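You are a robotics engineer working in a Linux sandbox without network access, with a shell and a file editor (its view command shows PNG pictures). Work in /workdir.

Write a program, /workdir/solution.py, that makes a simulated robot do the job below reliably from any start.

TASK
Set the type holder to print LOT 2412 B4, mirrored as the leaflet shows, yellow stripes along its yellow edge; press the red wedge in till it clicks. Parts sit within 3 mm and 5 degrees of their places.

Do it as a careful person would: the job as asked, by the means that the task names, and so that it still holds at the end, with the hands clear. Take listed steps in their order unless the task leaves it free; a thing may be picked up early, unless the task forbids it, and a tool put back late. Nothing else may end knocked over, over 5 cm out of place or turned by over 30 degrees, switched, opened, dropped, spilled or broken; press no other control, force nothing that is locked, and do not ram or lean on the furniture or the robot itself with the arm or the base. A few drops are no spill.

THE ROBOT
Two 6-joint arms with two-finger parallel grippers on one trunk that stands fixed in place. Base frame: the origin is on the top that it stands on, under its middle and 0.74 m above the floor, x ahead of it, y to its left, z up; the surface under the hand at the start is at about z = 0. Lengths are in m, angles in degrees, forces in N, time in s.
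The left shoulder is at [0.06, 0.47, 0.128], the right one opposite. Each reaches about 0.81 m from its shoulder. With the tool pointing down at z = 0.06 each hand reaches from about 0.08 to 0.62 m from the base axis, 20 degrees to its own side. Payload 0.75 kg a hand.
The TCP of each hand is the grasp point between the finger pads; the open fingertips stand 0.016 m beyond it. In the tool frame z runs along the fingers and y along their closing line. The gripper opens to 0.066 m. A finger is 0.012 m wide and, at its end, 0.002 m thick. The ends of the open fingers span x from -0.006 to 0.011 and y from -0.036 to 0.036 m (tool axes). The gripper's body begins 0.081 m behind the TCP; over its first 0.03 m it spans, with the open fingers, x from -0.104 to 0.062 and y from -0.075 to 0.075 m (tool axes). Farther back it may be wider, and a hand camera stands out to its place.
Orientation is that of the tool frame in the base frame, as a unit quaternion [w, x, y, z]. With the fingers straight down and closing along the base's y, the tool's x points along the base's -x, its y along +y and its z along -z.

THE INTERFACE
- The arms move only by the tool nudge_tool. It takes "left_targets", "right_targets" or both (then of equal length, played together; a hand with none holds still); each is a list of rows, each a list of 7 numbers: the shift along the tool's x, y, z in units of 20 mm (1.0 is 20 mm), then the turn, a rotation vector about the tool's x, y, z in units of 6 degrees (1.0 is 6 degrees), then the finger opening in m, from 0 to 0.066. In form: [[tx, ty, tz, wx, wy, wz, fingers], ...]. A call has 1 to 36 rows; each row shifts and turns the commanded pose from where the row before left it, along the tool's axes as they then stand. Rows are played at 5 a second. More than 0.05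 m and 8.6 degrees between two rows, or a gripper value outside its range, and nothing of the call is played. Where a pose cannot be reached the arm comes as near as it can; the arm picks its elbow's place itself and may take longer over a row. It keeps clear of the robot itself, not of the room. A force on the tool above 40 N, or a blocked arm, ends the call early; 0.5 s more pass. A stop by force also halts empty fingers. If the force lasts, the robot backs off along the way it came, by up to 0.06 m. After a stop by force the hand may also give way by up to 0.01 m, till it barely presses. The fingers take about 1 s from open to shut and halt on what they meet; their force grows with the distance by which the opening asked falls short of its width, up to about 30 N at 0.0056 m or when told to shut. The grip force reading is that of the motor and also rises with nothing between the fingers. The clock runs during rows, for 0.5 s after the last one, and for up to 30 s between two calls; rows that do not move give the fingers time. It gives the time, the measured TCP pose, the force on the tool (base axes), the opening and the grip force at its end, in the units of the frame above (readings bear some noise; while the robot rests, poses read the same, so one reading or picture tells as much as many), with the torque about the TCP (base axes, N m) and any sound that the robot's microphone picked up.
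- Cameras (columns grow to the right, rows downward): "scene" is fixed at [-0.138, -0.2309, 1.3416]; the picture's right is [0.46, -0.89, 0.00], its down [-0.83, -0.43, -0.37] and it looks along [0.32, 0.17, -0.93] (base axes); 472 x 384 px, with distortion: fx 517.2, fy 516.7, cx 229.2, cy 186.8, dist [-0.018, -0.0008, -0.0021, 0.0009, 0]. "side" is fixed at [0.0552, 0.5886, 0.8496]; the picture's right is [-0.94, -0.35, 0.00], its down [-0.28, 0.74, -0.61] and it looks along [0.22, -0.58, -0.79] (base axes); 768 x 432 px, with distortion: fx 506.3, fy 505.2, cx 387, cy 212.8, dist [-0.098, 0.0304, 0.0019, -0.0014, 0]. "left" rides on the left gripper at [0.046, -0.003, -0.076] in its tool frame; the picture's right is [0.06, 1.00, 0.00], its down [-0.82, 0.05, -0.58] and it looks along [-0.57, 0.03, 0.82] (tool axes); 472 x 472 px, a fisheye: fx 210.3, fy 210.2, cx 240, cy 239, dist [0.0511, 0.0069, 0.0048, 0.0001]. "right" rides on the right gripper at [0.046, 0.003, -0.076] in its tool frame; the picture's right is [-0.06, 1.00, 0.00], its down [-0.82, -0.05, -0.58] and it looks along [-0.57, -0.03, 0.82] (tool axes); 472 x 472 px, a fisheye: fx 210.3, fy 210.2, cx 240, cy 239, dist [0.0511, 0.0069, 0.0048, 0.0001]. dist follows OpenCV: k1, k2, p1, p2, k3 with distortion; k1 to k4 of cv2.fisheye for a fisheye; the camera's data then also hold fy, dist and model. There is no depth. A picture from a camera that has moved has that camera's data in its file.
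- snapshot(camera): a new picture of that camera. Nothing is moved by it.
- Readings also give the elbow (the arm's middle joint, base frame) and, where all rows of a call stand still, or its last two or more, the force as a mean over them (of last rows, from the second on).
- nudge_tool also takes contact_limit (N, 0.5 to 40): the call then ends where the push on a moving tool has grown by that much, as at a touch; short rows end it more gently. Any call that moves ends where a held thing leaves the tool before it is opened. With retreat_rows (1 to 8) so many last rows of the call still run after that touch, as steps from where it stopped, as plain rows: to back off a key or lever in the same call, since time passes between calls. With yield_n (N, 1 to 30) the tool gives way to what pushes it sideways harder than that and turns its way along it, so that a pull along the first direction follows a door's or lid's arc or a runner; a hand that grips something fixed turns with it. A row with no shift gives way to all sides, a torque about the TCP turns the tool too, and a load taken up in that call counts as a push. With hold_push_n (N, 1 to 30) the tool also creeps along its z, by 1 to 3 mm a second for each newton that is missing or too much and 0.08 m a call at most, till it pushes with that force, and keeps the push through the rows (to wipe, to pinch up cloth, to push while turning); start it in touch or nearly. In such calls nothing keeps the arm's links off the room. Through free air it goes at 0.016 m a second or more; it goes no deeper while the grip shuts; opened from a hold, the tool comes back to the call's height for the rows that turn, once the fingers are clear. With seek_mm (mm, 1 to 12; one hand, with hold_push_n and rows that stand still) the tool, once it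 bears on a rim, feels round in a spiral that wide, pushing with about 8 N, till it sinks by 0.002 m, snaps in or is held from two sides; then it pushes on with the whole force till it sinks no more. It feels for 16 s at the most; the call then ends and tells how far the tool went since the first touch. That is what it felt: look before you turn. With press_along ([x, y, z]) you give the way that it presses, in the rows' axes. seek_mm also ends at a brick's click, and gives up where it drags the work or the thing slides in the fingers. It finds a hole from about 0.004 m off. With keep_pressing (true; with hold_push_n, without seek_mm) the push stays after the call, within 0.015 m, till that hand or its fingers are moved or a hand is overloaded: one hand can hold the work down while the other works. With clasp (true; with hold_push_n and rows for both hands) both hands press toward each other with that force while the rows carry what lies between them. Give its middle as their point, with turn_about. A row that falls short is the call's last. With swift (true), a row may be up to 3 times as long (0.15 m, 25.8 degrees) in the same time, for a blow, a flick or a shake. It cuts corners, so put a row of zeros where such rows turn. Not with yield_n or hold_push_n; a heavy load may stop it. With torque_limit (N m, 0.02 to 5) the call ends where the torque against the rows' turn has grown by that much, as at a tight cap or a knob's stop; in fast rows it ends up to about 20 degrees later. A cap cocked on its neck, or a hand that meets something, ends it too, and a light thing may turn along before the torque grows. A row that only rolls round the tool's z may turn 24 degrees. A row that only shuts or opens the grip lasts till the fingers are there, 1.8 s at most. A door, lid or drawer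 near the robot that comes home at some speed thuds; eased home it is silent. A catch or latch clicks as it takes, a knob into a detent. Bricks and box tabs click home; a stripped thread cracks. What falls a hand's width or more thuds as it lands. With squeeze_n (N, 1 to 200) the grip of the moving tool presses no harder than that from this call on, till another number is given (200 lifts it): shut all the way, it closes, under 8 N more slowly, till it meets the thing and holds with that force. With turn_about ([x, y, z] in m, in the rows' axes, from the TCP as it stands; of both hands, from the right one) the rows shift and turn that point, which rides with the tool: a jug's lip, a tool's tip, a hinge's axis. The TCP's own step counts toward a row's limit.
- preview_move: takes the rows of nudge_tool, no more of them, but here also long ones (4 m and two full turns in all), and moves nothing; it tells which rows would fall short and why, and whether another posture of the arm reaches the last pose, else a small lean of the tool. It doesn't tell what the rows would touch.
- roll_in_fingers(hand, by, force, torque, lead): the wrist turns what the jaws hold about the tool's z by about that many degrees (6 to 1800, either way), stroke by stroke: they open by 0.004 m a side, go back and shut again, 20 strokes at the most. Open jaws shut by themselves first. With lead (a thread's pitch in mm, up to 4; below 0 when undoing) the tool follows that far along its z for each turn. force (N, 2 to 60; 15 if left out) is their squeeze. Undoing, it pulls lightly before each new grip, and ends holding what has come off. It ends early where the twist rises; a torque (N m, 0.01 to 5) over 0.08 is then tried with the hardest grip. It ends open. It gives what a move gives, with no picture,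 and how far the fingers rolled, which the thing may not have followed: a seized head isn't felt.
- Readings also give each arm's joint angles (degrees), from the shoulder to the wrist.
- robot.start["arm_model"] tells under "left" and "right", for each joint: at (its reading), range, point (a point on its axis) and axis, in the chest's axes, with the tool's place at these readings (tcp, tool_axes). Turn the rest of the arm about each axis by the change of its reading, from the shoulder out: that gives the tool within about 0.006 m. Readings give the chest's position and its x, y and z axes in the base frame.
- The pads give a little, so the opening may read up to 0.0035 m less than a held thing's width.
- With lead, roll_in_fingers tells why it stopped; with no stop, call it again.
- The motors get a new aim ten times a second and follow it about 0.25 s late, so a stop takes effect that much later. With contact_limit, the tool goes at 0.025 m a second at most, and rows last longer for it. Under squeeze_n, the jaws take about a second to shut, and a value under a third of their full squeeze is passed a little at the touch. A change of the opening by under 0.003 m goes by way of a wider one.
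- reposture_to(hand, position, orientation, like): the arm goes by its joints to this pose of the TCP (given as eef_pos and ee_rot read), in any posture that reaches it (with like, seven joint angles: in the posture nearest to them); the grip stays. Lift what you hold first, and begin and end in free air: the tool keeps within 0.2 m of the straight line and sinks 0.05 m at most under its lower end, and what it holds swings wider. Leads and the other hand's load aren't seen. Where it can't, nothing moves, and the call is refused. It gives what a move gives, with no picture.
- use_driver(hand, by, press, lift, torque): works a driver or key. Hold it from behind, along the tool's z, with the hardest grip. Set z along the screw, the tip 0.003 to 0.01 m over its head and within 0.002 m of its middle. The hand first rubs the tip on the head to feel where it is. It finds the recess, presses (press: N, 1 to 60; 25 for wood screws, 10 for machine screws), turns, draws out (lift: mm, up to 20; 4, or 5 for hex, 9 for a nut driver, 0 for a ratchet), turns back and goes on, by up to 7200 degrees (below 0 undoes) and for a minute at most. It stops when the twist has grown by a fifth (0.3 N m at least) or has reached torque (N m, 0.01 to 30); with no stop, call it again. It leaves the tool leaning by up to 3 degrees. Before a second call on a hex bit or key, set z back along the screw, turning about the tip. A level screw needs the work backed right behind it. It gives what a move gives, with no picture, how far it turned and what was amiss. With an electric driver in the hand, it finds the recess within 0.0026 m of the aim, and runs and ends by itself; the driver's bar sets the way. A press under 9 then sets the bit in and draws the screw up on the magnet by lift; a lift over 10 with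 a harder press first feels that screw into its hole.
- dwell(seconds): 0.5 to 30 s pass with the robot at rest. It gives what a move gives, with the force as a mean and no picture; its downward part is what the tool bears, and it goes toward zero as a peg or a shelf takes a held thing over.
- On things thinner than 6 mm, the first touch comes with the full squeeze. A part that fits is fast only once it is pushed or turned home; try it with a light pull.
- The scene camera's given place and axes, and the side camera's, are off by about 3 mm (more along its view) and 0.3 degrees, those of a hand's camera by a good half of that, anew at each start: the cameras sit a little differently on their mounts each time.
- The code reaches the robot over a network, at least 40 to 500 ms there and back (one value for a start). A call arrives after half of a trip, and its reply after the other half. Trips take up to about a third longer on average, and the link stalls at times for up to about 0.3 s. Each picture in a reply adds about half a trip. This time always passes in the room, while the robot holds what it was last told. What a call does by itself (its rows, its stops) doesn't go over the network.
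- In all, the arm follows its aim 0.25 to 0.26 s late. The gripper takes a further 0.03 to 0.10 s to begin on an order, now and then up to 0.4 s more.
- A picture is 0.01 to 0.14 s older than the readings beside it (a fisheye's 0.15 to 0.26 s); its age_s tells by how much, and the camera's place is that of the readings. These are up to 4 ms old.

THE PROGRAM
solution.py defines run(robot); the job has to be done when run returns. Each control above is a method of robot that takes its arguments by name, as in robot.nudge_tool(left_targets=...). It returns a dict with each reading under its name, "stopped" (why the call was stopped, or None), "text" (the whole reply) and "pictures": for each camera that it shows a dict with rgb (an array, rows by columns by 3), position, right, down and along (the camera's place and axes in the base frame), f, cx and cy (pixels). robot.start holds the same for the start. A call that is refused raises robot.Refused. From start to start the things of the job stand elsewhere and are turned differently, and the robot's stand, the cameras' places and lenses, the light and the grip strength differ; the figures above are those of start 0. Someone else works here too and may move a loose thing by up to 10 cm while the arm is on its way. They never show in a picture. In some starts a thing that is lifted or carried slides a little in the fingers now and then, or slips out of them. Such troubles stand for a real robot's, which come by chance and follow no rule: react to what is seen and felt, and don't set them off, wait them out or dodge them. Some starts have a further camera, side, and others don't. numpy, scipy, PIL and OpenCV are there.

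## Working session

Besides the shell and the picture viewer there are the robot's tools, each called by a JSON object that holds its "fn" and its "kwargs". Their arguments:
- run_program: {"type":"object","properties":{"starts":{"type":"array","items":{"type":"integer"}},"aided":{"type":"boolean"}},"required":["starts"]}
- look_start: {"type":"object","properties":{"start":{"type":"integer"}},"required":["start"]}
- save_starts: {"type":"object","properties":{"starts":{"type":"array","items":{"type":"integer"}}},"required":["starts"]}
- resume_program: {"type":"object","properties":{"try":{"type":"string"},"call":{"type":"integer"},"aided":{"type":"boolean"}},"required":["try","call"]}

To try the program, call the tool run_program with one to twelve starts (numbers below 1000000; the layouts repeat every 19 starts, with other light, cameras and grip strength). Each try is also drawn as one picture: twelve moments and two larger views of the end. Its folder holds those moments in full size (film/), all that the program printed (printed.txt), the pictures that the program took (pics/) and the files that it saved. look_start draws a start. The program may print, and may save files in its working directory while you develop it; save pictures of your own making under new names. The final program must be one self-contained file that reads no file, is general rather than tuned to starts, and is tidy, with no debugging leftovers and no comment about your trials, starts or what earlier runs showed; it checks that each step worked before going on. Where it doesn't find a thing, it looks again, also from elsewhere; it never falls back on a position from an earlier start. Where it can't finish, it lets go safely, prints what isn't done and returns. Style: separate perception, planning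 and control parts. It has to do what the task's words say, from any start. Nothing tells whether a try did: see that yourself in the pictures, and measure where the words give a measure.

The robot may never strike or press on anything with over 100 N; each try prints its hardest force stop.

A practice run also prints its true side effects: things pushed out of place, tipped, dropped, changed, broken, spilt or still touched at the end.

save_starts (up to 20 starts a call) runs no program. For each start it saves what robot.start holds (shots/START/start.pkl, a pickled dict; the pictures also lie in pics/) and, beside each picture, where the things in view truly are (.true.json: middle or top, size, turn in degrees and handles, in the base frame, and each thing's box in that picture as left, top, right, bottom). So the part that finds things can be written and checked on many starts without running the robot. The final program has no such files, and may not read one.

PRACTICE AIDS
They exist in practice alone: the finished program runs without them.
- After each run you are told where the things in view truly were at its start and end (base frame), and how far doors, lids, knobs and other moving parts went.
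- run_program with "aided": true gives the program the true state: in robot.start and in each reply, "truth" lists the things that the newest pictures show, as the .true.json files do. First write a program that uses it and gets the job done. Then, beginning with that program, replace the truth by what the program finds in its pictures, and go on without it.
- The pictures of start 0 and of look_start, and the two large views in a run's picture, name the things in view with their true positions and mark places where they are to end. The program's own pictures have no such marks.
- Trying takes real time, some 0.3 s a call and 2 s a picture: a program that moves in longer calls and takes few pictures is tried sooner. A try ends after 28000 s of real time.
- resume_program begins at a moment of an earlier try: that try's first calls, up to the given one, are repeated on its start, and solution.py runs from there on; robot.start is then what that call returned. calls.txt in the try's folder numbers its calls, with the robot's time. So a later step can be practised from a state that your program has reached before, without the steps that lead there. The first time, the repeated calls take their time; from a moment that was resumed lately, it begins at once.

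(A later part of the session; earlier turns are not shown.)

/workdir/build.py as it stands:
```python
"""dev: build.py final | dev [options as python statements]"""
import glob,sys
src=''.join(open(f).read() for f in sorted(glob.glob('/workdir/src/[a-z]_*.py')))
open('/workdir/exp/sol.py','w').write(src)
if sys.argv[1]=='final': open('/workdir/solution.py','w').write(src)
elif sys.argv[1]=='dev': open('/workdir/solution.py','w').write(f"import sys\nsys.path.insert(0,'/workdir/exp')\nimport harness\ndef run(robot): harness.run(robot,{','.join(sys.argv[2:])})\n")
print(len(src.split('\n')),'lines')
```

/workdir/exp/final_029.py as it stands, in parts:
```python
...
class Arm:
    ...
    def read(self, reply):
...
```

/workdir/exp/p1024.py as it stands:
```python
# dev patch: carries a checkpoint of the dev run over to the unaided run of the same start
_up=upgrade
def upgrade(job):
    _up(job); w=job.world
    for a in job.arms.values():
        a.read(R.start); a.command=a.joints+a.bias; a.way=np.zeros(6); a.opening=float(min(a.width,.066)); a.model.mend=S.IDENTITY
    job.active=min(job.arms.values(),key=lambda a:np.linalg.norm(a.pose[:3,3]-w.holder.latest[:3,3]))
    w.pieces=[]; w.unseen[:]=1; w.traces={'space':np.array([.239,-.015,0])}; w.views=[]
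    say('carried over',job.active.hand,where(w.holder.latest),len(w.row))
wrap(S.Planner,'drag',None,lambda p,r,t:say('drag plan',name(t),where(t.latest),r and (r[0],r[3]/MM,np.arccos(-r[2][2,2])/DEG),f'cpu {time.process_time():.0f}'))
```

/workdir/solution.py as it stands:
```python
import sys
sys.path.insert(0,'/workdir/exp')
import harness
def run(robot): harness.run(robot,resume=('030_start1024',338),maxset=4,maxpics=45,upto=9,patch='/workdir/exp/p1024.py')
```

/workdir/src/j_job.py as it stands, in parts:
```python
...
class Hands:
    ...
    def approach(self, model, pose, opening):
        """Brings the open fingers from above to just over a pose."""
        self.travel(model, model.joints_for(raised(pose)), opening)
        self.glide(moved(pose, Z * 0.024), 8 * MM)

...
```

{"fn": "resume_program", "kwargs": {"try": "029_start1024", "call": 385, "aided": true}}

```text
start 1024: the program ran to its end; ended at 919 s after 93 calls; force stops 0; side effects: none; picture: runs/032_start1024/film.png
truly, at the start (base frame, m): type holder middle [0.226, 0.002, 0.011], turned -87.0 degrees; letter l type middle [0.329, -0.092, 0.011], turned 54.0 degrees; letter o type middle [0.26, 0.423, 0.011], turned -119.0 degrees; letter t type middle [0.032, 0.126, 0.011], turned 77.0 degrees; brass space middle [0.347, 0.169, 0.009], turned -169.0 degrees; figure two type middle [0.26, -0.258, 0.016], turned 31.0 degrees; figure four type middle [0.329, 0.048, 0.011], turned -14.0 degrees; figure one type middle [0.363, 0.096, 0.011], turned 6.0 degrees; figure two type middle [0.092, -0.343, 0.011], turned -176.0 degrees; brass space middle [0.099, -0.02, 0.009], turned 107.0 degrees; letter b type middle [0.065, 0.181, 0.011], turned 148.0 degrees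; figure four type middle [0.425, -0.308, 0.011], turned -140.0 degrees; lock wedge middle [0.347, -0.199, 0.013], turned -45.0 degrees; leaflet middle [0.5, 0.026, 0.133], turned -88.0 degrees; figure seven type middle [0.243, 0.245, 0.016], turned -90.0 degrees; figure eight type middle [0.181, 0.205, 0.016], turned -90.0 degrees
truly, at the end (base frame, m): type holder middle [0.226, 0.002, 0.011], turned -87.0 degrees; letter l type middle [0.194, -0.083, 0.025], turned -87.0 degrees; letter o type middle [0.193, -0.067, 0.025], turned -87.0 degrees; letter t type middle [0.192, -0.051, 0.025], turned -87.0 degrees; brass space middle [0.191, -0.038, 0.023], turned 93.0 degrees; figure two type middle [0.19, -0.025, 0.025], turned -87.0 degrees; figure four type middle [0.329, 0.048, 0.011], turned -14.0 degrees; figure one type middle [0.189, 0.007, 0.025], turned -87.0 degrees; figure two type middle [0.188, 0.023, 0.025], turned -87.0 degrees; brass space middle [0.187, 0.037, 0.023], turned -86.0 degrees; letter b type middle [0.065, 0.181, 0.011], turned 148.0 degrees; figure four type middle [0.189, -0.009, 0.025], turned -87.0 degrees; lock wedge middle [0.347, -0.199, 0.013], turned -45.0 degrees; figure eight type middle [0.181, 0.205, 0.016], turned -90.0 degrees; figure seven type middle [0.243, 0.245, 0.016], turned -90.0 degrees; figure three type middle [0.181, -0.185, 0.016], turned -90.0 degrees
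[349] Trying again: no way to move 'space'
[383] Trying again: the piece has left the fingers
[431] STOP upto
[431] end real 238s cpu 36s pics 22
```

```bash
cd /workdir; python3 build.py dev maxset=3 maxpics=40 upto=1; python3 exp/undef.py 2>&1 | tail -5; awk 'length>130' exp/sol.py
```

```text
2465 lines
unused local camera lambda 2003
unused local spot lambda 2214
unused globals {'run', 'LIGHT'}
attrs not defined {'sliding_window_view': 580, 'product': 1059, 'as_rotvec': 38, 'as_matrix': 263, 'stride_tricks': 580, 'start': 1799, 'findall': 1812, 'Refused': 1844, 'from_matrix': 38, 'nudge_tool': 1829, 'preview_move': 1843, 'snapshot': 1924, 'from_quat': 1806, 'group': 1847}
defs never read set()
```

{"fn": "run_program", "kwargs": {"starts": [1019,108], "aided": true}}

```text
start 1019: the program ran to its end; ended at 199 s after 79 calls; force stops 0; side effects: none; picture: runs/033_start1019/film.png
truly, at the start (base frame, m): type holder middle [0.342, 0.068, 0.011], turned -57.0 degrees; letter l type middle [0.183, -0.319, 0.011], turned -68.0 degrees; letter o type middle [0.485, 0.32, 0.011], turned 55.0 degrees; letter t type middle [0.452, 0.252, 0.011], turned -8.0 degrees; brass space middle [0.122, 0.155, 0.009], turned -146.0 degrees; figure two type middle [0.206, -0.098, 0.011], turned 10.0 degrees; figure four type middle [0.188, 0.024, 0.011], turned -29.0 degrees; figure one type middle [0.213, 0.487, 0.011], turned -178.0 degrees; figure two type middle [0.436, -0.218, 0.011], turned 85.0 degrees; brass space middle [0.225, 0.333, 0.009], turned -170.0 degrees; letter b type middle [0.133, 0.269, 0.011], turned -127.0 degrees; figure four type middle [0.474, -0.172, 0.011], turned 94.0 degrees; lock wedge middle [0.103, -0.109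, 0.013], turned -4.0 degrees; figure three type middle [0.281, -0.135, 0.016], turned -90.0 degrees; type case middle [0.312, -0.195, 0.005], turned -90.0 degrees; figure five type middle [0.281, -0.215, 0.016], turned -90.0 degrees
truly, at the end (base frame, m): type holder middle [0.342, 0.068, 0.011], turned -57.0 degrees; letter l type middle [0.354, -0.02, 0.025], turned -57.0 degrees; letter o type middle [0.485, 0.32, 0.011], turned 55.0 degrees; letter t type middle [0.452, 0.252, 0.011], turned -8.0 degrees; brass space middle [0.122, 0.155, 0.009], turned -146.0 degrees; figure two type middle [0.206, -0.098, 0.011], turned 10.0 degrees; figure four type middle [0.188, 0.024, 0.011], turned -29.0 degrees; figure one type middle [0.213, 0.487, 0.011], turned -178.0 degrees; figure two type middle [0.436, -0.218, 0.011], turned 85.0 degrees; brass space middle [0.225, 0.333, 0.009], turned -170.0 degrees; letter b type middle [0.133, 0.269, 0.011], turned -127.0 degrees; figure four type middle [0.474, -0.172, 0.011], turned 94.0 degrees; lock wedge middle [0.103, -0.109, 0.013], turned -4.0 degrees; figure three type middle [0.281, -0.135, 0.016], turned -90.0 degrees; type case middle [0.312, -0.195, 0.005], turned -90.0 degrees; type case middle [0.312, 0.315, 0.005], turned -90.0 degrees
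[79] STOP upto
[79] end real 232s cpu 41s pics 30

start 108: the program ran to its end; ended at 254 s after 149 calls; force stops 0; side effects: none; picture: runs/033_start108/film.png
truly, at the start (base frame, m): type holder middle [0.188, -0.054, 0.011], turned 173.0 degrees; letter l type middle [0.445, -0.231, 0.008], turned -174.0 degrees; letter o type middle [0.192, 0.084, 0.011], turned 173.0 degrees; letter t type middle [0.19, 0.13, 0.011], turned -116.0 degrees; brass space middle [0.434, -0.129, 0.009], turned 7.0 degrees; figure two type middle [0.23, -0.519, 0.011], turned 103.0 degrees; figure four type middle [0.376, -0.157, 0.011], turned 155.0 degrees; figure one type middle [0.314, 0.329, 0.011], turned 110.0 degrees; figure two type middle [0.379, -0.377, 0.016], turned -130.0 degrees; brass space middle [0.196, 0.212, 0.009], turned 174.0 degrees; letter b type middle [0.433, 0.143, 0.011], turned 107.0 degrees; figure four type middle [0.36, -0.09, 0.011], turned 153.0 degrees; lock wedge middle [0.187, -0.309, 0.013], turned -50.0 degrees; figure seven type middle [0.343, 0.145, 0.016], turned -90.0 degrees; figure eight type middle [0.281, 0.105, 0.016], turned -90.0 degrees; type case middle [0.312, 0.165, 0.005], turned -90.0 degrees
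truly, at the end (base frame, m): type holder middle [0.188, -0.054, 0.011], turned 173.0 degrees; letter l type middle [0.111, -0.008, 0.025], turned 175.0 degrees; letter o type middle [0.192, 0.084, 0.011], turned 173.0 degrees; letter t type middle [0.19, 0.13, 0.011], turned -116.0 degrees; brass space middle [0.434, -0.129, 0.009], turned 7.0 degrees; figure two type middle [0.23, -0.519, 0.011], turned 103.0 degrees; figure four type middle [0.376, -0.157, 0.011], turned 155.0 degrees; figure one type middle [0.314, 0.329, 0.011], turned 110.0 degrees; figure two type middle [0.379, -0.377, 0.016], turned -130.0 degrees; brass space middle [0.196, 0.212, 0.009], turned 174.0 degrees; letter b type middle [0.433, 0.143, 0.011], turned 107.0 degrees; figure four type middle [0.36, -0.09, 0.011], turned 153.0 degrees; lock wedge middle [0.187, -0.309, 0.013], turned -50.0 degrees; figure eight type middle [0.281, 0.105, 0.016], turned -90.0 degrees; figure five type middle [0.313, -0.319, 0.016], turned -90.0 degrees; type case middle [0.344, -0.299, 0.005], turned -90.0 degrees
[149] STOP upto
[149] end real 303s cpu 54s pics 39
```

```bash
cd /workdir; for r in 033_start1019 033_start108; do grep -v "glide\|fingers" runs/$r/trace.txt | cut -c1-330 | awk '/surveyed/{print substr($0,1,330); next}{print substr($0,1,120)}' | head -34; echo; done; grep -n "LIGHT" exp/sol.py
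```

```text
[3 10s] look#1 view l [319 22 152] d=1.9/0.74 4,2 H[308.8 49.9 0.0 -56.5]
[5 15s] look#2 view l [233 60 120] d=1.5/0.56 4,3 H[310.4 49.3 0.0 -56.9]
[7 22s] look#3 view l [308 95 98] d=1.2/0.54  H[311.3 50.0 0.0 -57.1]
[9 27s] look#4 view l [287 90 148] d=0.8/0.27 4,2 H[311.4 51.0 0.0 -57.2]
[11 31s] look#5 search l [336 402 166] d=2.2/0.59 7
[13 36s] look#6 search l [166 239 156] d=1.1/0.24 7,B,space H[312.6 50.3 0.0 -57.3]
[15 40s] look#7 search l [500 298 157] d=1.3/0.25 7,O,T H[312.7 50.4 0.0 -57.5]
[17 44s] look#8 search l [227 455 164] d=1.6/0.28 1
[19 49s] look#9 search l [126 78 150] d=1.0/0.23 4,B,wedge,space H[313.2 50.0 0.0 -57.5]
[21 55s] look#10 search l [481 557 154] d=2.1/0.38 
[23 60s] look#11 search l [473 46 165] d=0.8/0.19  H[313.1 50.0 0.0 -57.4]
[25 67s] look#12 search l [-1 299 161] d=1.2/0.32 B,space
[28 77s] look#13 view r [278 43 143] d=1.5/0.54 4,space H[311.5 49.6 0.0 -57.5]
[30 82s] look#14 view r [365 -19 118] d=1.5/0.54  H[312.8 50.9 0.0 -57.1]
[32 89s] look#15 view r [296 13 100] d=1.1/0.42 4,3 H[315.5 52.4 0.0 -57.0]
[34 99s] look#16 view r [284 -41 120] d=0.8/0.29 4,3,5 H[315.7 52.3 0.0 -56.9]
[36 104s] look#17 search r [334 -386 163] d=3.0/0.67 
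[38 107s] look#18 search r [136 -292 163] d=2.7/0.33 wedge,L
[40 112s] look#19 search r [503 -257 150] d=1.7/0.35 2 H[313.9 51.2 0.0 -57.1]
[42 116s] look#20 search r [222 -423 165] d=2.6/0.39 None:down
[44 120s] look#21 search r [124 -122 148] d=1.0/0.24 4,2,wedge,5 H[313.9 51.3 0.0 -57.2]
[46 126s] look#22 search r [502 -534 155] d=3.0/0.45 
[48 133s] look#23 search r [209 -254 152] d=1.3/0.23 2,3,wedge,5,L
[50 136s] look#24 search r [-19 -295 158] d=1.4/0.31 wedge
[52 142s] look#25 search r [439 -96 152] d=1.0/0.24 2,4 H[316.0 49.9 0.0 -57.2]
[52 142s] surveyed 4(192,27,-0) 2(210,-95,0) 3(285,-132,5) 7(345,298,3) B(136,271,1) space(227,335,0) O(487,324,2) T(454,256,1) 1(214,489,1) wedge(106,-106,2) space(125,158,-1) 5(285,-212,5) L(187,-317,1) 2(442,-213,1) None:down(306,-566,2) 4(479,-167,2) missing [] trays [array([305.0, 315.0, 90.0, 207.0, 171.0]), array([317.0, 
[52 142s] == advance 0 [] real 176s cpu 38s
[52 142s] pick L [186.8 -316.7 1.4 -67.9] right lean 0 swing 0 open 42 cost 0.0 -> slot
[55 160s] look#26 as_pla r [184 -315 51] d=1.2/0.22 wedge,L
[59 165s] look#27 as_pla r [187 -313 28] d=1.2/0.22 wedge,L
[60 167s] forget L [187.3 -317.0 1.6 -67.8]
[63 174s] look#28 look_a r [358 -15 70] d=0.6/0.20 2,3 H[315.2 50.0 0.0 -57.3] load seat[3.8 0.6 25.6] p0 inH[82.1 -0.1 
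[67 179s] look#29 look_a r [358 -13 57] d=0.6/0.19 2 H[315.2 50.0 0.0 -57.3] load seat[3.7 0.6 25.9] p0 inH[79.4 1.1 31.
[74 190s] look#30 look_a r [358 -16 41] d=0.5/0.18  H[314.9 49.8 0.0 -57.3] load seat[3.8 0.7 26.5] p0 inH[82.4 -0.0 14.

[3 8s] look#1 view l [210 -46 141] d=1.8/0.58 O,8 H[195.2 -19.9 -0.0 173.0]
[5 14s] look#2 view l [270 -33 119] d=1.3/0.46 O,T,4 H[194.1 -19.0 0.0 173.4]
[7 20s] look#3 view l [198 -63 99] d=1.2/0.47 O H[194.3 -18.8 0.0 173.3]
[9 25s] look#4 view l [171 27 149] d=0.9/0.29 O H[192.1 -19.6 0.0 173.9]
[11 30s] look#5 search l [333 399 165] d=2.5/0.64 1
[13 33s] look#6 search l [139 294 166] d=2.0/0.29 T,space,1
[15 37s] look#7 search l [472 256 154] d=2.0/0.43 B
[17 41s] look#8 search l [142 136 160] d=1.0/0.25 O,T,8,space H[191.7 -18.7 0.0 173.9]
[19 46s] look#9 search l [525 477 154] d=3.8/0.55 
[21 49s] look#10 search l [229 463 170] d=1.9/0.49 1
[23 54s] look#11 search l [458 28 154] d=1.3/0.29 4
[25 60s] look#12 search l [17 322 157] d=1.6/0.39 
[27 64s] look#13 search l [323 198 156] d=1.0/0.27 7,O,T,B,space,1
[30 72s] look#14 view r [174 3 150] d=1.8/0.58 7,O,T,8 H[190.6 -19.5 0.0 173.5]
[32 78s] look#15 view r [238 -116 96] d=1.5/0.42 O,T,8,4,4 H[189.6 -19.2 0.0 173.2]
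[34 82s] look#16 view r [166 18 96] d=1.1/0.32 7,O,T,8,space,4 H[190.1 -18.6 0.0 173.5]
[36 86s] look#17 view r [170 -59 148] d=0.8/0.25 O,T,4 H[191.3 -19.1 0.0 173.6]
[38 91s] look#18 search r [294 -404 162] d=1.7/0.46 5,2,3
[40 94s] look#19 search r [165 -240 157] d=1.1/0.21 5,wedge H[191.4 -18.5 0.0 173.7]
[42 98s] look#20 search r [468 -441 161] d=2.1/0.41 2,None:end
[44 101s] look#21 search r [429 -202 160] d=1.0/0.26 4,4,5,2,3,space,None:side
[46 106s] look#22 search r [220 -544 163] d=1.5/0.46 2
[48 112s] look#23 search r [42 -292 159] d=1.1/0.21 wedge H[191.8 -18.5 0.0 173.5]
[50 115s] look#24 search r [62 -118 156] d=0.8/0.20 wedge H[191.4 -18.5 0.0 173.3]
[50 115s] surveyed 7(343,144,3) O(191,83,-1) T(190,129,-1) 8(280,104,4) B(433,142,-1) space(196,211,-1) 4(375,-158,-1) 1(314,329,0) 4(360,-90,-1) 5(312,-320,4) 2(378,-378,3) 3(312,-240,4) wedge(187,-309,0) space(432,-131,1) None:side(442,-230,2) 2(228,-520,1) missing ['L'] trays [array([309.5, 162.0, 90.0, 207.0, 156.0]), array(
[50 115s] == advance 0 [] real 149s cpu 37s
[52 131s] look#25 view r [383 -213 76] d=0.7/0.23 4,4,5,3,space,None:side
[71 131s] pick None:side [442.4 -231.3 0.4 4.1] right lean 12 swing 0 open 42 cost 7.1 -> [360.0 0.0 0.0 90.0] tilt 0
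[75 144s] look#26 as_pla r [438 -232 44] d=1.0/0.27 3,space,None:side
[79 148s] look#27 as_pla r [437 -232 19] d=1.0/0.26 space,None:side
[80 150s] forget None:side [443.3 -231.9 -0.7 4.1]
[83 160s] look#28 put_do r [361 -7 85] d=0.7/0.21 8,4,4,3 H[191.8 -18.5 0.0 173.6] load seat[2.7 0.2 19.8] p13 inH[-166.
[90 172s] look#29 put_do r [359 -7 80] d=0.7/0.20 O,8,4,4,3,None:side H[191.5 -18.3 0.0 173.6]
[90 172s] == advance 0 [] real 210s cpu 43s

268:DARK, YELLOW, RED, LIGHT, ANY, UNSEEN = range(6)
```

```bash
cd /workdir; python3 build.py final; cp solution.py exp/final_034.py; cp -r src src_bak8; python3 -c "import ast;ast.parse(open('solution.py').read())"
```

```text
2465 lines
```

{"fn": "run_program", "kwargs": {"starts": [1031,1032,1033,1034,1035,1036,1037,1038,1039,1040,1041,1042]}}

```text
start 1031: the program ran to its end; ended at 811 s after 464 calls; force stops 0; side effects: none; picture: runs/034_start1031/film.png
truly, at the start (base frame, m): type holder middle [0.33, 0.008, 0.011], turned -177.0 degrees; letter l type middle [0.087, -0.114, 0.011], turned -138.0 degrees; letter o type middle [0.305, 0.104, 0.011], turned 82.0 degrees; letter t type middle [0.201, 0.316, 0.008], turned 38.0 degrees; brass space middle [0.107, 0.212, 0.009], turned 60.0 degrees; figure two type middle [0.397, -0.277, 0.016], turned 179.0 degrees; figure four type middle [0.386, -0.437, 0.011], turned 166.0 degrees; figure one type middle [0.447, 0.223, 0.011], turned -39.0 degrees; figure two type middle [0.323, -0.358, 0.011], turned -133.0 degrees; brass space middle [0.196, 0.105, 0.009], turned 21.0 degrees; letter b type middle [0.134, 0.06, 0.011], turned 12.0 degrees; figure four type middle [0.401, -0.361, 0.011], turned 145.0 degrees; lock wedge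 middle [0.134, -0.306, 0.013], turned -175.0 degrees; figure eight type middle [0.281, 0.205, 0.016], turned -90.0 degrees; figure three type middle [0.331, -0.144, 0.016], turned -93.0 degrees; figure seven type middle [0.343, 0.245, 0.016], turned -90.0 degrees
truly, at the end (base frame, m): type holder middle [0.33, 0.008, 0.011], turned -177.0 degrees; letter l type middle [0.245, 0.041, 0.025], turned -177.0 degrees; letter o type middle [0.261, 0.042, 0.025], turned -177.0 degrees; letter t type middle [0.277, 0.042, 0.025], turned -177.0 degrees; brass space middle [0.364, 0.047, 0.023], turned -177.0 degrees; figure two type middle [0.351, 0.046, 0.025], turned -177.0 degrees; figure four type middle [0.393, 0.048, 0.025], turned -177.0 degrees; figure one type middle [0.335, 0.045, 0.025], turned -177.0 degrees; figure two type middle [0.303, 0.044, 0.025], turned -177.0 degrees; brass space middle [0.29, 0.043, 0.023], turned -177.0 degrees; letter b type middle [0.377, 0.047, 0.025], turned -177.0 degrees; figure four type middle [0.319, 0.045, 0.025], turned -177.0 degrees; lock wedge middle [0.41, 0.049, 0.027], turned 3.0 degrees; type case middle [0.312, 0.265, 0.005], turned -90.0 degrees; figure seven type middle [0.343, 0.245, 0.016], turned -90.0 degrees; figure five type middle [0.327, -0.224, 0.016], turned -93.0 degrees
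Done: the row is set and the wedge has clicked.

start 1032: the program ran to its end; ended at 953 s after 503 calls; force stops 0; side effects: none; picture: runs/034_start1032/film.png
truly, at the start (base frame, m): type holder middle [0.318, -0.057, 0.011], turned -103.0 degrees; letter l type middle [0.194, -0.411, 0.011], turned -23.0 degrees; letter o type middle [0.137, 0.027, 0.011], turned 103.0 degrees; letter t type middle [0.401, 0.359, 0.011], turned 114.0 degrees; brass space middle [0.418, 0.315, 0.009], turned -144.0 degrees; figure two type middle [0.136, -0.05, 0.011], turned 37.0 degrees; figure four type middle [0.183, -0.094, 0.011], turned -158.0 degrees; figure one type middle [0.118, 0.325, 0.011], turned -174.0 degrees; figure two type middle [0.369, -0.209, 0.011], turned -161.0 degrees; brass space middle [0.121, 0.117, 0.009], turned 140.0 degrees; letter b type middle [0.412, 0.13, 0.011], turned -72.0 degrees; figure four type middle [0.159, -0.324, 0.011], turned -176.0 degrees; lock wedge middle [0.278, -0.373, 0.018], turned -47.0 degrees; figure seven type middle [0.293, 0.195, 0.016], turned -90.0 degrees; figure eight type middle [0.231, 0.155, 0.016], turned -90.0 degrees; figure three type middle [0.231, -0.235, 0.016], turned -90.0 degrees
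truly, at the end (base frame, m): type holder middle [0.318, -0.057, 0.011], turned -103.0 degrees; letter l type middle [0.263, -0.129, 0.025], turned -103.0 degrees; letter o type middle [0.267, -0.113, 0.025], turned -103.0 degrees; letter t type middle [0.27, -0.098, 0.025], turned -103.0 degrees; brass space middle [0.29, -0.013, 0.023], turned 77.0 degrees; figure two type middle [0.276, -0.072, 0.025], turned -103.0 degrees; figure four type middle [0.297, 0.015, 0.025], turned -103.0 degrees; figure one type middle [0.284, -0.041, 0.025], turned -103.0 degrees; figure two type middle [0.287, -0.026, 0.025], turned -103.0 degrees; brass space middle [0.274, -0.085, 0.023], turned -103.0 degrees; letter b type middle [0.294, 0.0, 0.025], turned -103.0 degrees; figure four type middle [0.28, -0.057, 0.025], turned -103.0 degrees; lock wedge middle [0.301, 0.032, 0.027], turned 77.0 degrees; figure five type middle [0.231, -0.314, 0.016], turned -90.0 degrees; type case middle [0.262, -0.295, 0.005], turned -90.0 degrees; desk calendar middle [0.597, -0.48, 0.065], turned -105.0 degrees
Trying again: the fingers do not get round the piece
Done: the row is set and the wedge has clicked.

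start 1033: the program ran to its end; ended at 873 s after 446 calls; force stops 0; side effects: none; picture: runs/034_start1033/film.png
truly, at the start (base frame, m): type holder middle [0.335, -0.021, 0.011], turned -93.0 degrees; letter l type middle [0.279, -0.327, 0.016], turned 99.0 degrees; letter o type middle [0.192, 0.214, 0.011], turned 130.0 degrees; letter t type middle [0.301, 0.421, 0.011], turned -121.0 degrees; brass space middle [0.205, -0.038, 0.009], turned -146.0 degrees; figure two type middle [0.399, -0.273, 0.008], turned -7.0 degrees; figure four type middle [0.191, -0.425, 0.011], turned 121.0 degrees; figure one type middle [0.159, 0.115, 0.011], turned -67.0 degrees; figure two type middle [0.541, -0.298, 0.011], turned -74.0 degrees; brass space middle [0.462, 0.329, 0.009], turned 92.0 degrees; letter b type middle [0.132, 0.311, 0.011], turned -62.0 degrees; figure four type middle [0.446, 0.029, 0.011], turned -142.0 degrees; lock wedge middle [0.43, -0.108, 0.013], turned 170.0 degrees; figure seven type middle [0.343, 0.245, 0.016], turned -90.0 degrees; figure eight type middle [0.281, 0.205, 0.016], turned -90.0 degrees; type case middle [0.312, 0.265, 0.005], turned -90.0 degrees
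truly, at the end (base frame, m): type holder middle [0.335, -0.022, 0.011], turned -93.0 degrees; letter l type middle [0.293, -0.102, 0.025], turned -93.0 degrees; letter o type middle [0.294, -0.086, 0.025], turned -93.0 degrees; letter t type middle [0.294, -0.07, 0.025], turned -93.0 degrees; brass space middle [0.295, -0.057, 0.023], turned 87.0 degrees; figure two type middle [0.298, 0.003, 0.025], turned -93.0 degrees; figure four type middle [0.297, -0.029, 0.025], turned -93.0 degrees; figure one type middle [0.298, -0.013, 0.025], turned -93.0 degrees; figure two type middle [0.296, -0.045, 0.025], turned -93.0 degrees; brass space middle [0.299, 0.016, 0.023], turned 87.0 degrees; letter b type middle [0.3, 0.029, 0.025], turned -93.0 degrees; figure four type middle [0.3, 0.045, 0.025], turned -93.0 degrees; lock wedge middle [0.301, 0.063, 0.027], turned -93.0 degrees; figure five type middle [0.267, -0.273, 0.016], turned -86.0 degrees; type case middle [0.312, 0.265, 0.005], turned -90.0 degrees; figure seven type middle [0.343, 0.245, 0.016], turned -90.0 degrees
Done: the row is set and the wedge has clicked.

start 1034: the program ran to its end; ended at 812 s after 578 calls; force stops 0; side effects: none; picture: runs/034_start1034/film.png
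truly, at the start (base frame, m): type holder middle [0.335, -0.09, 0.011], turned -90.0 degrees; letter l type middle [0.459, -0.462, 0.011], turned -160.0 degrees; letter o type middle [0.164, 0.31, 0.011], turned 61.0 degrees; letter t type middle [0.428, 0.044, 0.011], turned -116.0 degrees; brass space middle [0.239, -0.027, 0.009], turned -69.0 degrees; figure two type middle [0.168, -0.006, 0.011], turned 45.0 degrees; figure four type middle [0.203, -0.1, 0.011], turned -5.0 degrees; figure one type middle [0.529, 0.193, 0.011], turned 38.0 degrees; figure two type middle [0.135, -0.28, 0.011], turned 54.0 degrees; brass space middle [0.147, 0.057, 0.009], turned -16.0 degrees; letter b type middle [0.134, 0.144, 0.011], turned 98.0 degrees; figure four type middle [0.432, -0.086, 0.011], turned -44.0 degrees; lock wedge middle [0.206, -0.161, 0.013], turned -134.0 degrees; figure eight type middle [0.281, 0.105, 0.016], turned -90.0 degrees; figure seven type middle [0.343, 0.145, 0.016], turned -90.0 degrees; type case middle [0.312, 0.165, 0.005], turned -90.0 degrees
truly, at the end (base frame, m): type holder middle [0.335, -0.09, 0.011], turned -90.0 degrees; letter l type middle [0.297, -0.173, 0.025], turned -90.0 degrees; letter o type middle [0.297, -0.157, 0.025], turned -90.0 degrees; letter t type middle [0.297, -0.141, 0.025], turned -90.0 degrees; brass space middle [0.297, -0.128, 0.023], turned -90.0 degrees; figure two type middle [0.297, -0.115, 0.025], turned -90.0 degrees; figure four type middle [0.297, -0.099, 0.025], turned -90.0 degrees; figure one type middle [0.297, -0.083, 0.025], turned -90.0 degrees; figure two type middle [0.297, -0.067, 0.025], turned -90.0 degrees; brass space middle [0.215, -0.08, 0.005], turned 175.0 degrees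; letter b type middle [0.134, 0.144, 0.011], turned 98.0 degrees; figure four type middle [0.432, -0.086, 0.011], turned -44.0 degrees; lock wedge middle [0.206, -0.161, 0.013], turned -134.0 degrees; figure five type middle [0.281, -0.365, 0.016], turned -90.0 degrees; type case middle [0.312, -0.345, 0.005], turned -90.0 degrees; figure three type middle [0.281, -0.285, 0.016], turned -90.0 degrees
Trying again: the piece has left the fingers
Trying again: the place for the piece is not free
Stopped: there is no place to put the held piece
While withdrawing: there is no place to put the held piece
While withdrawing: there is no place to put the held piece
Not done: 'space' is not set, 'B' is not set, '4' is not set, 'wedge' is not set, the wedge has not clicked

start 1035: the program ran to its end; ended at 795 s after 570 calls; force stops 0; side effects: none; picture: runs/034_start1035/film.png
truly, at the start (base frame, m): type holder middle [0.194, -0.021, 0.011], turned -152.0 degrees; letter l type middle [0.391, -0.104, 0.011], turned -104.0 degrees; letter o type middle [0.289, 0.218, 0.016], turned -54.0 degrees; letter t type middle [0.237, 0.41, 0.011], turned -156.0 degrees; brass space middle [0.12, 0.264, 0.009], turned -81.0 degrees; figure two type middle [0.395, 0.012, 0.011], turned -134.0 degrees; figure four type middle [0.194, -0.168, 0.011], turned -47.0 degrees; figure one type middle [0.232, 0.307, 0.011], turned 172.0 degrees; figure two type middle [0.31, -0.48, 0.011], turned 143.0 degrees; brass space middle [0.19, 0.232, 0.009], turned -15.0 degrees; letter b type middle [0.393, 0.341, 0.011], turned 32.0 degrees; figure four type middle [0.116, -0.334, 0.011], turned 120.0 degrees; lock wedge middle [0.351, -0.353, 0.013], turned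 23.0 degrees; leaflet middle [0.553, -0.146, 0.133], turned -86.0 degrees; figure three type middle [0.231, -0.235, 0.016], turned -90.0 degrees; figure eight type middle [0.31, 0.147, 0.016], turned -90.0 degrees
truly, at the end (base frame, m): type holder middle [0.194, -0.021, 0.011], turned -152.0 degrees; letter l type middle [0.103, -0.027, 0.025], turned -152.0 degrees; letter o type middle [0.117, -0.019, 0.025], turned -152.0 degrees; letter t type middle [0.131, -0.012, 0.025], turned -152.0 degrees; brass space middle [0.143, -0.006, 0.023], turned 28.0 degrees; figure two type middle [0.197, 0.023, 0.025], turned -152.0 degrees; figure four type middle [0.234, 0.042, 0.025], turned -152.0 degrees; figure one type middle [0.183, 0.015, 0.025], turned -152.0 degrees; figure two type middle [0.154, 0.001, 0.025], turned -152.0 degrees; brass space middle [0.208, 0.029, 0.023], turned 28.0 degrees; letter b type middle [0.22, 0.035, 0.025], turned -152.0 degrees; figure four type middle [0.169, 0.008, 0.025], turned -152.0 degrees; lock wedge middle [0.249, 0.051, 0.027], turned 28.0 degrees; figure five type middle [0.231, -0.315, 0.016], turned -90.0 degrees; type case middle [0.262, -0.295, 0.005], turned -90.0 degrees; desk calendar middle [0.597, -0.48, 0.065], turned -105.0 degrees
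Trying again: the fingers do not get round the piece
Done: the row is set and the wedge has clicked.

start 1036: the program ran to its end; ended at 717 s after 398 calls; force stops 0; side effects: none; picture: runs/034_start1036/film.png
truly, at the start (base frame, m): type holder middle [0.264, -0.003, 0.011], turned -7.0 degrees; letter l type middle [0.449, 0.098, 0.011], turned 75.0 degrees; letter o type middle [0.172, 0.229, 0.011], turned -113.0 degrees; letter t type middle [0.069, 0.312, 0.011], turned -74.0 degrees; brass space middle [0.527, 0.197, 0.009], turned -35.0 degrees; figure two type middle [0.455, -0.001, 0.011], turned -174.0 degrees; figure four type middle [0.412, -0.376, 0.011], turned 104.0 degrees; figure one type middle [0.37, 0.293, 0.016], turned -19.0 degrees; figure two type middle [0.412, -0.071, 0.011], turned -53.0 degrees; brass space middle [0.195, 0.29, 0.009], turned -16.0 degrees; letter b type middle [0.278, 0.113, 0.011], turned 6.0 degrees; figure four type middle [0.394, 0.103, 0.011], turned -60.0 degrees; lock wedge middle [0.427, -0.17, 0.013], turned -177.0 degrees; figure eight type middle [0.282, 0.215, 0.016], turned -90.0 degrees; figure seven type middle [0.345, 0.255, 0.016], turned -90.0 degrees; figure three type middle [0.281, -0.185, 0.016], turned -90.0 degrees
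truly, at the end (base frame, m): type holder middle [0.264, -0.003, 0.011], turned -7.0 degrees; letter l type middle [0.341, -0.051, 0.025], turned -7.0 degrees; letter o type middle [0.326, -0.049, 0.025], turned -7.0 degrees; letter t type middle [0.31, -0.047, 0.025], turned -7.0 degrees; brass space middle [0.223, -0.036, 0.023], turned -7.0 degrees; figure two type middle [0.236, -0.038, 0.025], turned -7.0 degrees; figure four type middle [0.268, -0.041, 0.025], turned -7.0 degrees; figure one type middle [0.252, -0.04, 0.025], turned -7.0 degrees; figure two type middle [0.284, -0.044, 0.025], turned -7.0 degrees; brass space middle [0.297, -0.045, 0.023], turned 173.0 degrees; letter b type middle [0.211, -0.034, 0.025], turned -7.0 degrees; figure four type middle [0.195, -0.032, 0.025], turned -7.0 degrees; lock wedge middle [0.177, -0.03, 0.027], turned 173.0 degrees; type case middle [0.314, 0.275, 0.005], turned -90.0 degrees; figure five type middle [0.281, -0.265, 0.016], turned -90.0 degrees; figure seven type middle [0.345, 0.255, 0.016], turned -90.0 degrees
Done: the row is set and the wedge has clicked.

start 1037: the program ran to its end; ended at 759 s after 411 calls; force stops 0; side effects: none; picture: runs/034_start1037/film.png
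truly, at the start (base frame, m): type holder middle [0.334, 0.06, 0.011], turned -90.0 degrees; letter l type middle [0.392, -0.077, 0.011], turned 94.0 degrees; letter o type middle [0.234, -0.016, 0.011], turned 36.0 degrees; letter t type middle [0.407, 0.265, 0.011], turned -174.0 degrees; brass space middle [0.125, 0.118, 0.009], turned -105.0 degrees; figure two type middle [0.28, -0.337, 0.011], turned 112.0 degrees; figure four type middle [0.422, -0.161, 0.011], turned -67.0 degrees; figure one type middle [0.272, 0.297, 0.016], turned -23.0 degrees; figure two type middle [0.128, -0.077, 0.011], turned 157.0 degrees; brass space middle [0.252, 0.451, 0.009], turned -155.0 degrees; letter b type middle [0.17, 0.149, 0.011], turned 146.0 degrees; figure four type middle [0.19, 0.022, 0.011], turned 17.0 degrees; lock wedge middle [0.357, -0.386, 0.013], turned 163.0 degrees; figure three type middle [0.281, -0.135, 0.016], turned -90.0 degrees; figure five type middle [0.281, -0.215, 0.016], turned -90.0 degrees; type case middle [0.312, -0.195, 0.005], turned -90.0 degrees
truly, at the end (base frame, m): type holder middle [0.334, 0.06, 0.011], turned -90.0 degrees; letter l type middle [0.297, -0.023, 0.025], turned -90.0 degrees; letter o type middle [0.297, -0.007, 0.025], turned -90.0 degrees; letter t type middle [0.297, 0.009, 0.025], turned -90.0 degrees; brass space middle [0.297, 0.096, 0.023], turned -90.0 degrees; figure two type middle [0.297, 0.083, 0.025], turned -90.0 degrees; figure four type middle [0.297, 0.125, 0.025], turned -90.0 degrees; figure one type middle [0.297, 0.067, 0.025], turned -90.0 degrees; figure two type middle [0.297, 0.035, 0.025], turned -90.0 degrees; brass space middle [0.297, 0.022, 0.023], turned -90.0 degrees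; letter b type middle [0.297, 0.109, 0.025], turned -90.0 degrees; figure four type middle [0.297, 0.051, 0.025], turned -90.0 degrees; lock wedge middle [0.297, 0.143, 0.027], turned -90.0 degrees; type case middle [0.312, 0.315, 0.005], turned -90.0 degrees; figure seven type middle [0.343, 0.295, 0.016], turned -90.0 degrees; figure eight type middle [0.281, 0.255, 0.016], turned -90.0 degrees
Trying again: the fingers do not get round the piece
Done: the row is set and the wedge has clicked.

start 1038: the program ran to its end; ended at 1041 s after 511 calls; force stops 0; side effects: none; picture: runs/034_start1038/film.png
truly, at the start (base frame, m): type holder middle [0.342, 0.068, 0.011], turned -57.0 degrees; letter l type middle [0.183, -0.319, 0.011], turned -68.0 degrees; letter o type middle [0.485, 0.32, 0.011], turned 55.0 degrees; letter t type middle [0.452, 0.252, 0.011], turned -8.0 degrees; brass space middle [0.122, 0.155, 0.009], turned -146.0 degrees; figure two type middle [0.206, -0.098, 0.011], turned 10.0 degrees; figure four type middle [0.188, 0.024, 0.011], turned -29.0 degrees; figure one type middle [0.213, 0.487, 0.011], turned -178.0 degrees; figure two type middle [0.436, -0.218, 0.011], turned 85.0 degrees; brass space middle [0.225, 0.333, 0.009], turned -170.0 degrees; letter b type middle [0.133, 0.269, 0.011], turned -127.0 degrees; figure four type middle [0.474, -0.172, 0.011], turned 94.0 degrees; lock wedge middle [0.103, -0.109, 0.013], turned -4.0 degrees; figure three type middle [0.281, -0.135, 0.016], turned -90.0 degrees; type case middle [0.312, -0.195, 0.005], turned -90.0 degrees; figure five type middle [0.281, -0.215, 0.016], turned -90.0 degrees
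truly, at the end (base frame, m): type holder middle [0.342, 0.068, 0.011], turned -57.0 degrees; letter l type middle [0.355, -0.022, 0.025], turned -57.0 degrees; letter o type middle [0.347, -0.009, 0.025], turned -57.0 degrees; letter t type middle [0.338, 0.005, 0.025], turned -57.0 degrees; brass space middle [0.291, 0.078, 0.023], turned 123.0 degrees; figure two type middle [0.324, 0.026, 0.025], turned -57.0 degrees; figure four type middle [0.315, 0.04, 0.025], turned -57.0 degrees; figure one type middle [0.307, 0.054, 0.025], turned -57.0 degrees; figure two type middle [0.298, 0.067, 0.025], turned -57.0 degrees; brass space middle [0.331, 0.015, 0.023], turned 123.0 degrees; letter b type middle [0.284, 0.089, 0.025], turned -57.0 degrees; figure four type middle [0.275, 0.103, 0.025], turned -57.0 degrees; lock wedge middle [0.266, 0.117, 0.027], turned -57.0 degrees; type case middle [0.308, 0.315, 0.005], turned -90.0 degrees; figure seven type middle [0.339, 0.295, 0.016], turned -90.0 degrees; figure eight type middle [0.277, 0.254, 0.016], turned -90.0 degrees
Done: the row is set and the wedge has clicked.

start 1039: the program ran to its end; ended at 792 s after 512 calls; force stops 0; side effects: none; picture: runs/034_start1039/film.png
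truly, at the start (base frame, m): type holder middle [0.188, -0.054, 0.011], turned 173.0 degrees; letter l type middle [0.445, -0.231, 0.008], turned -174.0 degrees; letter o type middle [0.192, 0.084, 0.011], turned 173.0 degrees; letter t type middle [0.19, 0.13, 0.011], turned -116.0 degrees; brass space middle [0.434, -0.129, 0.009], turned 7.0 degrees; figure two type middle [0.23, -0.519, 0.011], turned 103.0 degrees; figure four type middle [0.376, -0.157, 0.011], turned 155.0 degrees; figure one type middle [0.314, 0.329, 0.011], turned 110.0 degrees; figure two type middle [0.379, -0.377, 0.016], turned -130.0 degrees; brass space middle [0.196, 0.212, 0.009], turned 174.0 degrees; letter b type middle [0.433, 0.143, 0.011], turned 107.0 degrees; figure four type middle [0.36, -0.09, 0.011], turned 153.0 degrees; lock wedge middle [0.187, -0.309, 0.013], turned -50.0 degrees; figure three type middle [0.313, -0.239, 0.016], turned -90.0 degrees; figure seven type middle [0.343, 0.145, 0.016], turned -90.0 degrees; figure eight type middle [0.281, 0.105, 0.016], turned -90.0 degrees
truly, at the end (base frame, m): type holder middle [0.188, -0.054, 0.011], turned 173.0 degrees; letter l type middle [0.11, -0.008, 0.025], turned 174.0 degrees; letter o type middle [0.126, -0.01, 0.025], turned 174.0 degrees; letter t type middle [0.142, -0.011, 0.025], turned 174.0 degrees; brass space middle [0.229, -0.021, 0.023], turned 174.0 degrees; figure two type middle [0.216, -0.02, 0.025], turned 174.0 degrees; figure four type middle [0.184, -0.016, 0.025], turned 174.0 degrees; figure one type middle [0.2, -0.018, 0.025], turned 174.0 degrees; figure two type middle [0.168, -0.014, 0.025], turned 174.0 degrees; brass space middle [0.155, -0.013, 0.023], turned -6.0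 degrees; letter b type middle [0.241, -0.023, 0.025], turned 173.0 degrees; figure four type middle [0.257, -0.025, 0.025], turned 173.0 degrees; lock wedge middle [0.275, -0.027, 0.027], turned -7.0 degrees; figure five type middle [0.313, -0.319, 0.016], turned -90.0 degrees; type case middle [0.344, -0.299, 0.005], turned -90.0 degrees; figure three type middle [0.313, -0.239, 0.016], turned -90.0 degrees
Done: the row is set and the wedge has clicked.

start 1040: the program ran to its end; ended at 999 s after 562 calls; force stops 0; side effects: none; picture: runs/034_start1040/film.png
truly, at the start (base frame, m): type holder middle [0.334, 0.01, 0.011], turned -90.0 degrees; letter l type middle [0.184, -0.052, 0.011], turned -22.0 degrees; letter o type middle [0.418, 0.162, 0.008], turned -155.0 degrees; letter t type middle [0.088, 0.141, 0.011], turned 4.0 degrees; brass space middle [0.231, 0.062, 0.009], turned -142.0 degrees; figure two type middle [0.422, -0.172, 0.011], turned -65.0 degrees; figure four type middle [0.16, -0.347, 0.011], turned 92.0 degrees; figure one type middle [0.095, 0.068, 0.011], turned 84.0 degrees; figure two type middle [0.201, -0.124, 0.011], turned -2.0 degrees; brass space middle [0.17, 0.02, 0.009], turned -119.0 degrees; letter b type middle [0.241, 0.422, 0.011], turned 91.0 degrees; figure four type middle [0.357, -0.19, 0.016], turned -54.0 degrees; lock wedge middle [0.432, -0.032, 0.013], turned -177.0 degrees; figure three type middle [0.281, -0.185, 0.016], turned -90.0 degrees; type case middle [0.312, -0.245, 0.005], turned -90.0 degrees; figure five type middle [0.281, -0.265, 0.016], turned -90.0 degrees
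truly, at the end (base frame, m): type holder middle [0.335, 0.01, 0.011], turned -90.0 degrees; letter l type middle [0.297, -0.073, 0.025], turned -90.0 degrees; letter o type middle [0.297, -0.057, 0.025], turned -90.0 degrees; letter t type middle [0.297, -0.041, 0.025], turned -90.0 degrees; brass space middle [0.297, -0.028, 0.023], turned 90.0 degrees; figure two type middle [0.297, 0.033, 0.025], turned -90.0 degrees; figure four type middle [0.297, 0.076, 0.025], turned -90.0 degrees; figure one type middle [0.297, 0.017, 0.025], turned -90.0 degrees; figure two type middle [0.297, -0.015, 0.025], turned -90.0 degrees; brass space middle [0.297, 0.046, 0.023], turned 90.0 degrees; letter b type middle [0.297, 0.059, 0.025], turned -90.0 degrees; figure four type middle [0.297, 0.001, 0.025], turned -90.0 degrees; lock wedge middle [0.297, 0.093, 0.027], turned -90.0 degrees; figure five type middle [0.281, -0.265, 0.016], turned -90.0 degrees; type case middle [0.312, 0.265, 0.005], turned -90.0 degrees; figure seven type middle [0.343, 0.245, 0.016], turned -90.0 degrees
Done: the row is set and the wedge has clicked.

start 1041: the program ran to its end; ended at 772 s after 372 calls; force stops 0; side effects: none; picture: runs/034_start1041/film.png
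truly, at the start (base frame, m): type holder middle [0.335, -0.09, 0.011], turned -90.0 degrees; letter l type middle [0.202, -0.106, 0.011], turned 14.0 degrees; letter o type middle [0.367, 0.102, 0.016], turned 26.0 degrees; letter t type middle [0.124, 0.305, 0.011], turned 113.0 degrees; brass space middle [0.325, 0.313, 0.009], turned 128.0 degrees; figure two type middle [0.46, -0.231, 0.011], turned 104.0 degrees; figure four type middle [0.499, -0.42, 0.011], turned 127.0 degrees; figure one type middle [0.237, -0.004, 0.011], turned -150.0 degrees; figure two type middle [0.431, -0.127, 0.011], turned -62.0 degrees; brass space middle [0.512, 0.165, 0.009], turned 109.0 degrees; letter b type middle [0.436, 0.14, 0.011], turned -169.0 degrees; figure four type middle [0.436, -0.024, 0.011], turned -73.0 degrees; lock wedge middle [0.196, -0.426, 0.013], turned -153.0 degrees; figure eight type middle [0.281, 0.105, 0.016], turned -90.0 degrees; figure three type middle [0.281, -0.285, 0.016], turned -90.0 degrees; figure seven type middle [0.343, 0.145, 0.016], turned -90.0 degrees
truly, at the end (base frame, m): type holder middle [0.334, -0.09, 0.011], turned -90.0 degrees; letter l type middle [0.297, -0.173, 0.025], turned -90.0 degrees; letter o type middle [0.297, -0.157, 0.025], turned -90.0 degrees; letter t type middle [0.297, -0.141, 0.025], turned -90.0 degrees; brass space middle [0.297, -0.128, 0.023], turned -90.0 degrees; figure two type middle [0.297, -0.067, 0.025], turned -90.0 degrees; figure four type middle [0.297, -0.099, 0.025], turned -90.0 degrees; figure one type middle [0.297, -0.083, 0.025], turned -90.0 degrees; figure two type middle [0.297, -0.115, 0.025], turned -90.0 degrees; brass space middle [0.297, -0.054, 0.023], turned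 90.0 degrees; letter b type middle [0.297, -0.041, 0.025], turned -90.0 degrees; figure four type middle [0.297, -0.025, 0.025], turned -90.0 degrees; lock wedge middle [0.297, -0.008, 0.027], turned 90.0 degrees; figure five type middle [0.281, -0.365, 0.016], turned -90.0 degrees; type case middle [0.312, -0.345, 0.005], turned -90.0 degrees; figure three type middle [0.281, -0.285, 0.016], turned -90.0 degrees
Done: the row is set and the wedge has clicked.

start 1042: the program ran to its end; ended at 728 s after 408 calls; force stops 0; side effects: none; picture: runs/034_start1042/film.png
truly, at the start (base frame, m): type holder middle [0.165, -0.017, 0.011], turned 92.0 degrees; letter l type middle [0.393, 0.121, 0.011], turned -99.0 degrees; letter o type middle [0.197, 0.134, 0.011], turned -72.0 degrees; letter t type middle [0.431, 0.274, 0.011], turned -32.0 degrees; brass space middle [0.344, 0.06, 0.009], turned 150.0 degrees; figure two type middle [0.343, -0.031, 0.011], turned -115.0 degrees; figure four type middle [0.427, -0.226, 0.011], turned 117.0 degrees; figure one type middle [0.169, 0.285, 0.011], turned -141.0 degrees; figure two type middle [0.439, -0.312, 0.011], turned 30.0 degrees; brass space middle [0.109, 0.129, 0.009], turned 102.0 degrees; letter b type middle [0.384, 0.013, 0.011], turned 64.0 degrees; figure four type middle [0.304, -0.099, 0.011], turned 145.0 degrees; lock wedge middle [0.17, -0.173, 0.013], turned -134.0 degrees; figure eight type middle [0.281, 0.205, 0.016], turned -90.0 degrees; figure seven type middle [0.343, 0.245, 0.016], turned -90.0 degrees; figure three type middle [0.281, -0.185, 0.016], turned -90.0 degrees
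truly, at the end (base frame, m): type holder middle [0.165, -0.017, 0.011], turned 92.0 degrees; letter l type middle [0.199, 0.067, 0.025], turned 92.0 degrees; letter o type middle [0.199, 0.051, 0.025], turned 92.0 degrees; letter t type middle [0.2, 0.035, 0.025], turned 92.0 degrees; brass space middle [0.201, 0.022, 0.023], turned 92.0 degrees; figure two type middle [0.201, 0.009, 0.025], turned 92.0 degrees; figure four type middle [0.205, -0.081, 0.025], turned 92.0 degrees; figure one type middle [0.202, -0.023, 0.025], turned 92.0 degrees; figure two type middle [0.203, -0.039, 0.025], turned 92.0 degrees; brass space middle [0.204, -0.052, 0.023], turned 92.0 degrees; letter b type middle [0.204, -0.065, 0.025], turned 92.0 degrees; figure four type middle [0.202, -0.007, 0.025], turned 92.0 degrees; lock wedge middle [0.206, -0.098, 0.027], turned -88.0 degrees; figure five type middle [0.281, -0.265, 0.016], turned -90.0 degrees; type case middle [0.312, 0.265, 0.005], turned -90.0 degrees; type case middle [0.312, -0.245, 0.005], turned -90.0 degrees
Done: the row is set and the wedge has clicked.
```

```bash
cd /workdir; cmp solution.py exp/final_034.py && echo same
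grep -c . runs/034_start1034/calls.txt; awk '$1>300' runs/034_start1034/calls.txt | awk '{k=$4; if(k==p){n++}else{if(p)printf "%s-%s(%s) %s x%d; ", f,l,t,p,n; f=$1;t=$2;n=1;p=k} l=$1} END{printf "%s-%s %s x%d\n",f,l,p,n}' | sed 's/nudge_tool/N/g; s/snapshot/S/g; s/preview_move/P/g'; cat runs/034_start1034/printed.txt
```

```text
same
578
301-303(443.2) N x3; 304-304(446.2) S x1; 305-305(446.7) P x1; 306-308(447.9) N x3; 309-309(454.5) S x1; 310-312(457.3) N x3; 313-313(460.5) S x1; 314-317(462.9) N x4; 318-318(467.9) S x1; 319-321(470.1) N x3; 322-322(473.0) S x1; 323-324(477.3) N x2; 325-325(479.4) S x1; 326-328(481.9) N x3; 329-329(484.9) S x1; 330-332(486.7) N x3; 333-333(492.1) S x1; 334-336(495.0) N x3; 337-337(497.7) S x1; 338-341(500.8) N x4; 342-342(505.7) S x1; 343-347(508.1) N x5; 348-348(513.7) S x1; 349-353(515.1) P x5; 354-356(519.3) N x3; 357-357(526.0) S x1; 358-360(527.7) N x3; 361-361(530.7) S x1; 362-364(532.2) N x3; 365-365(539.1) S x1; 366-371(542.1) N x6; 372-372(549.8) S x1; 373-375(555.9) N x3; 376-376(563.4) S x1; 377-379(565.7) N x3; 380-380(568.5) S x1; 381-383(570.7) N x3; 384-384(576.1) S x1; 385-387(579.0) N x3; 388-388(581.7) S x1; 389-392(584.7) N x4; 393-393(590.1) S x1; 394-397(592.3) N x4; 398-398(596.7) S x1; 399-400(600.7) N x2; 401-401(602.8) S x1; 402-404(604.9) N x3; 405-405(607.5) S x1; 406-408(609.5) N x3; 409-409(616.5) S x1; 410-412(619.0) N x3; 413-413(622.0) S x1; 414-417(624.9) N x4; 418-418(629.9) S x1; 419-421(632.3) N x3; 422-422(635.4) S x1; 423-423(642.2) N x1; 424-424(642.3) S x1; 425-425(646.7) N x1; 426-426(646.8) S x1; 427-427(651.2) N x1; 428-428(651.4) S x1; 429-429(656.5) N x1; 430-430(656.6) S x1; 431-431(660.9) N x1; 432-432(661.0) S x1; 433-433(665.0) N x1; 434-434(665.1) S x1; 435-435(670.4) N x1; 436-436(670.5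) S x1; 437-437(676.7) N x1; 438-438(676.8) S x1; 439-439(682.8) N x1; 440-440(682.9) S x1; 441-441(690.1) N x1; 442-442(690.3) S x1; 443-444(693.5) N x2; 445-445(695.3) S x1; 446-446(698.9) N x1; 447-447(699.0) S x1; 448-448(706.0) N x1; 449-449(706.1) S x1; 450-450(712.8) N x1; 451-451(712.9) S x1; 452-452(719.2) N x1; 453-453(719.3) S x1; 454-455(726.7) N x2; 456-456(729.8) S x1; 457-459(733.4) P x3; 460-461(737.7) N x2; 462-462(739.6) S x1; 463-464(742.4) N x2; 465-465(748.6) S x1; 466-559(750.9) P x94; 560-561(772.9) N x2; 562-562(775.3) S x1; 563-565(777.8) N x3; 566-566(780.5) S x1; 567-568(783.2) N x2; 569-569(784.7) S x1; 570-572(786.8) N x3; 573-573(790.9) S x1; 574-578 N x5
Trying again: the piece has left the fingers
Trying again: the place for the piece is not free
Stopped: there is no place to put the held piece
While withdrawing: there is no place to put the held piece
While withdrawing: there is no place to put the held piece
Not done: 'space' is not set, 'B' is not set, '4' is not set, 'wedge' is not set, the wedge has not clicked
```

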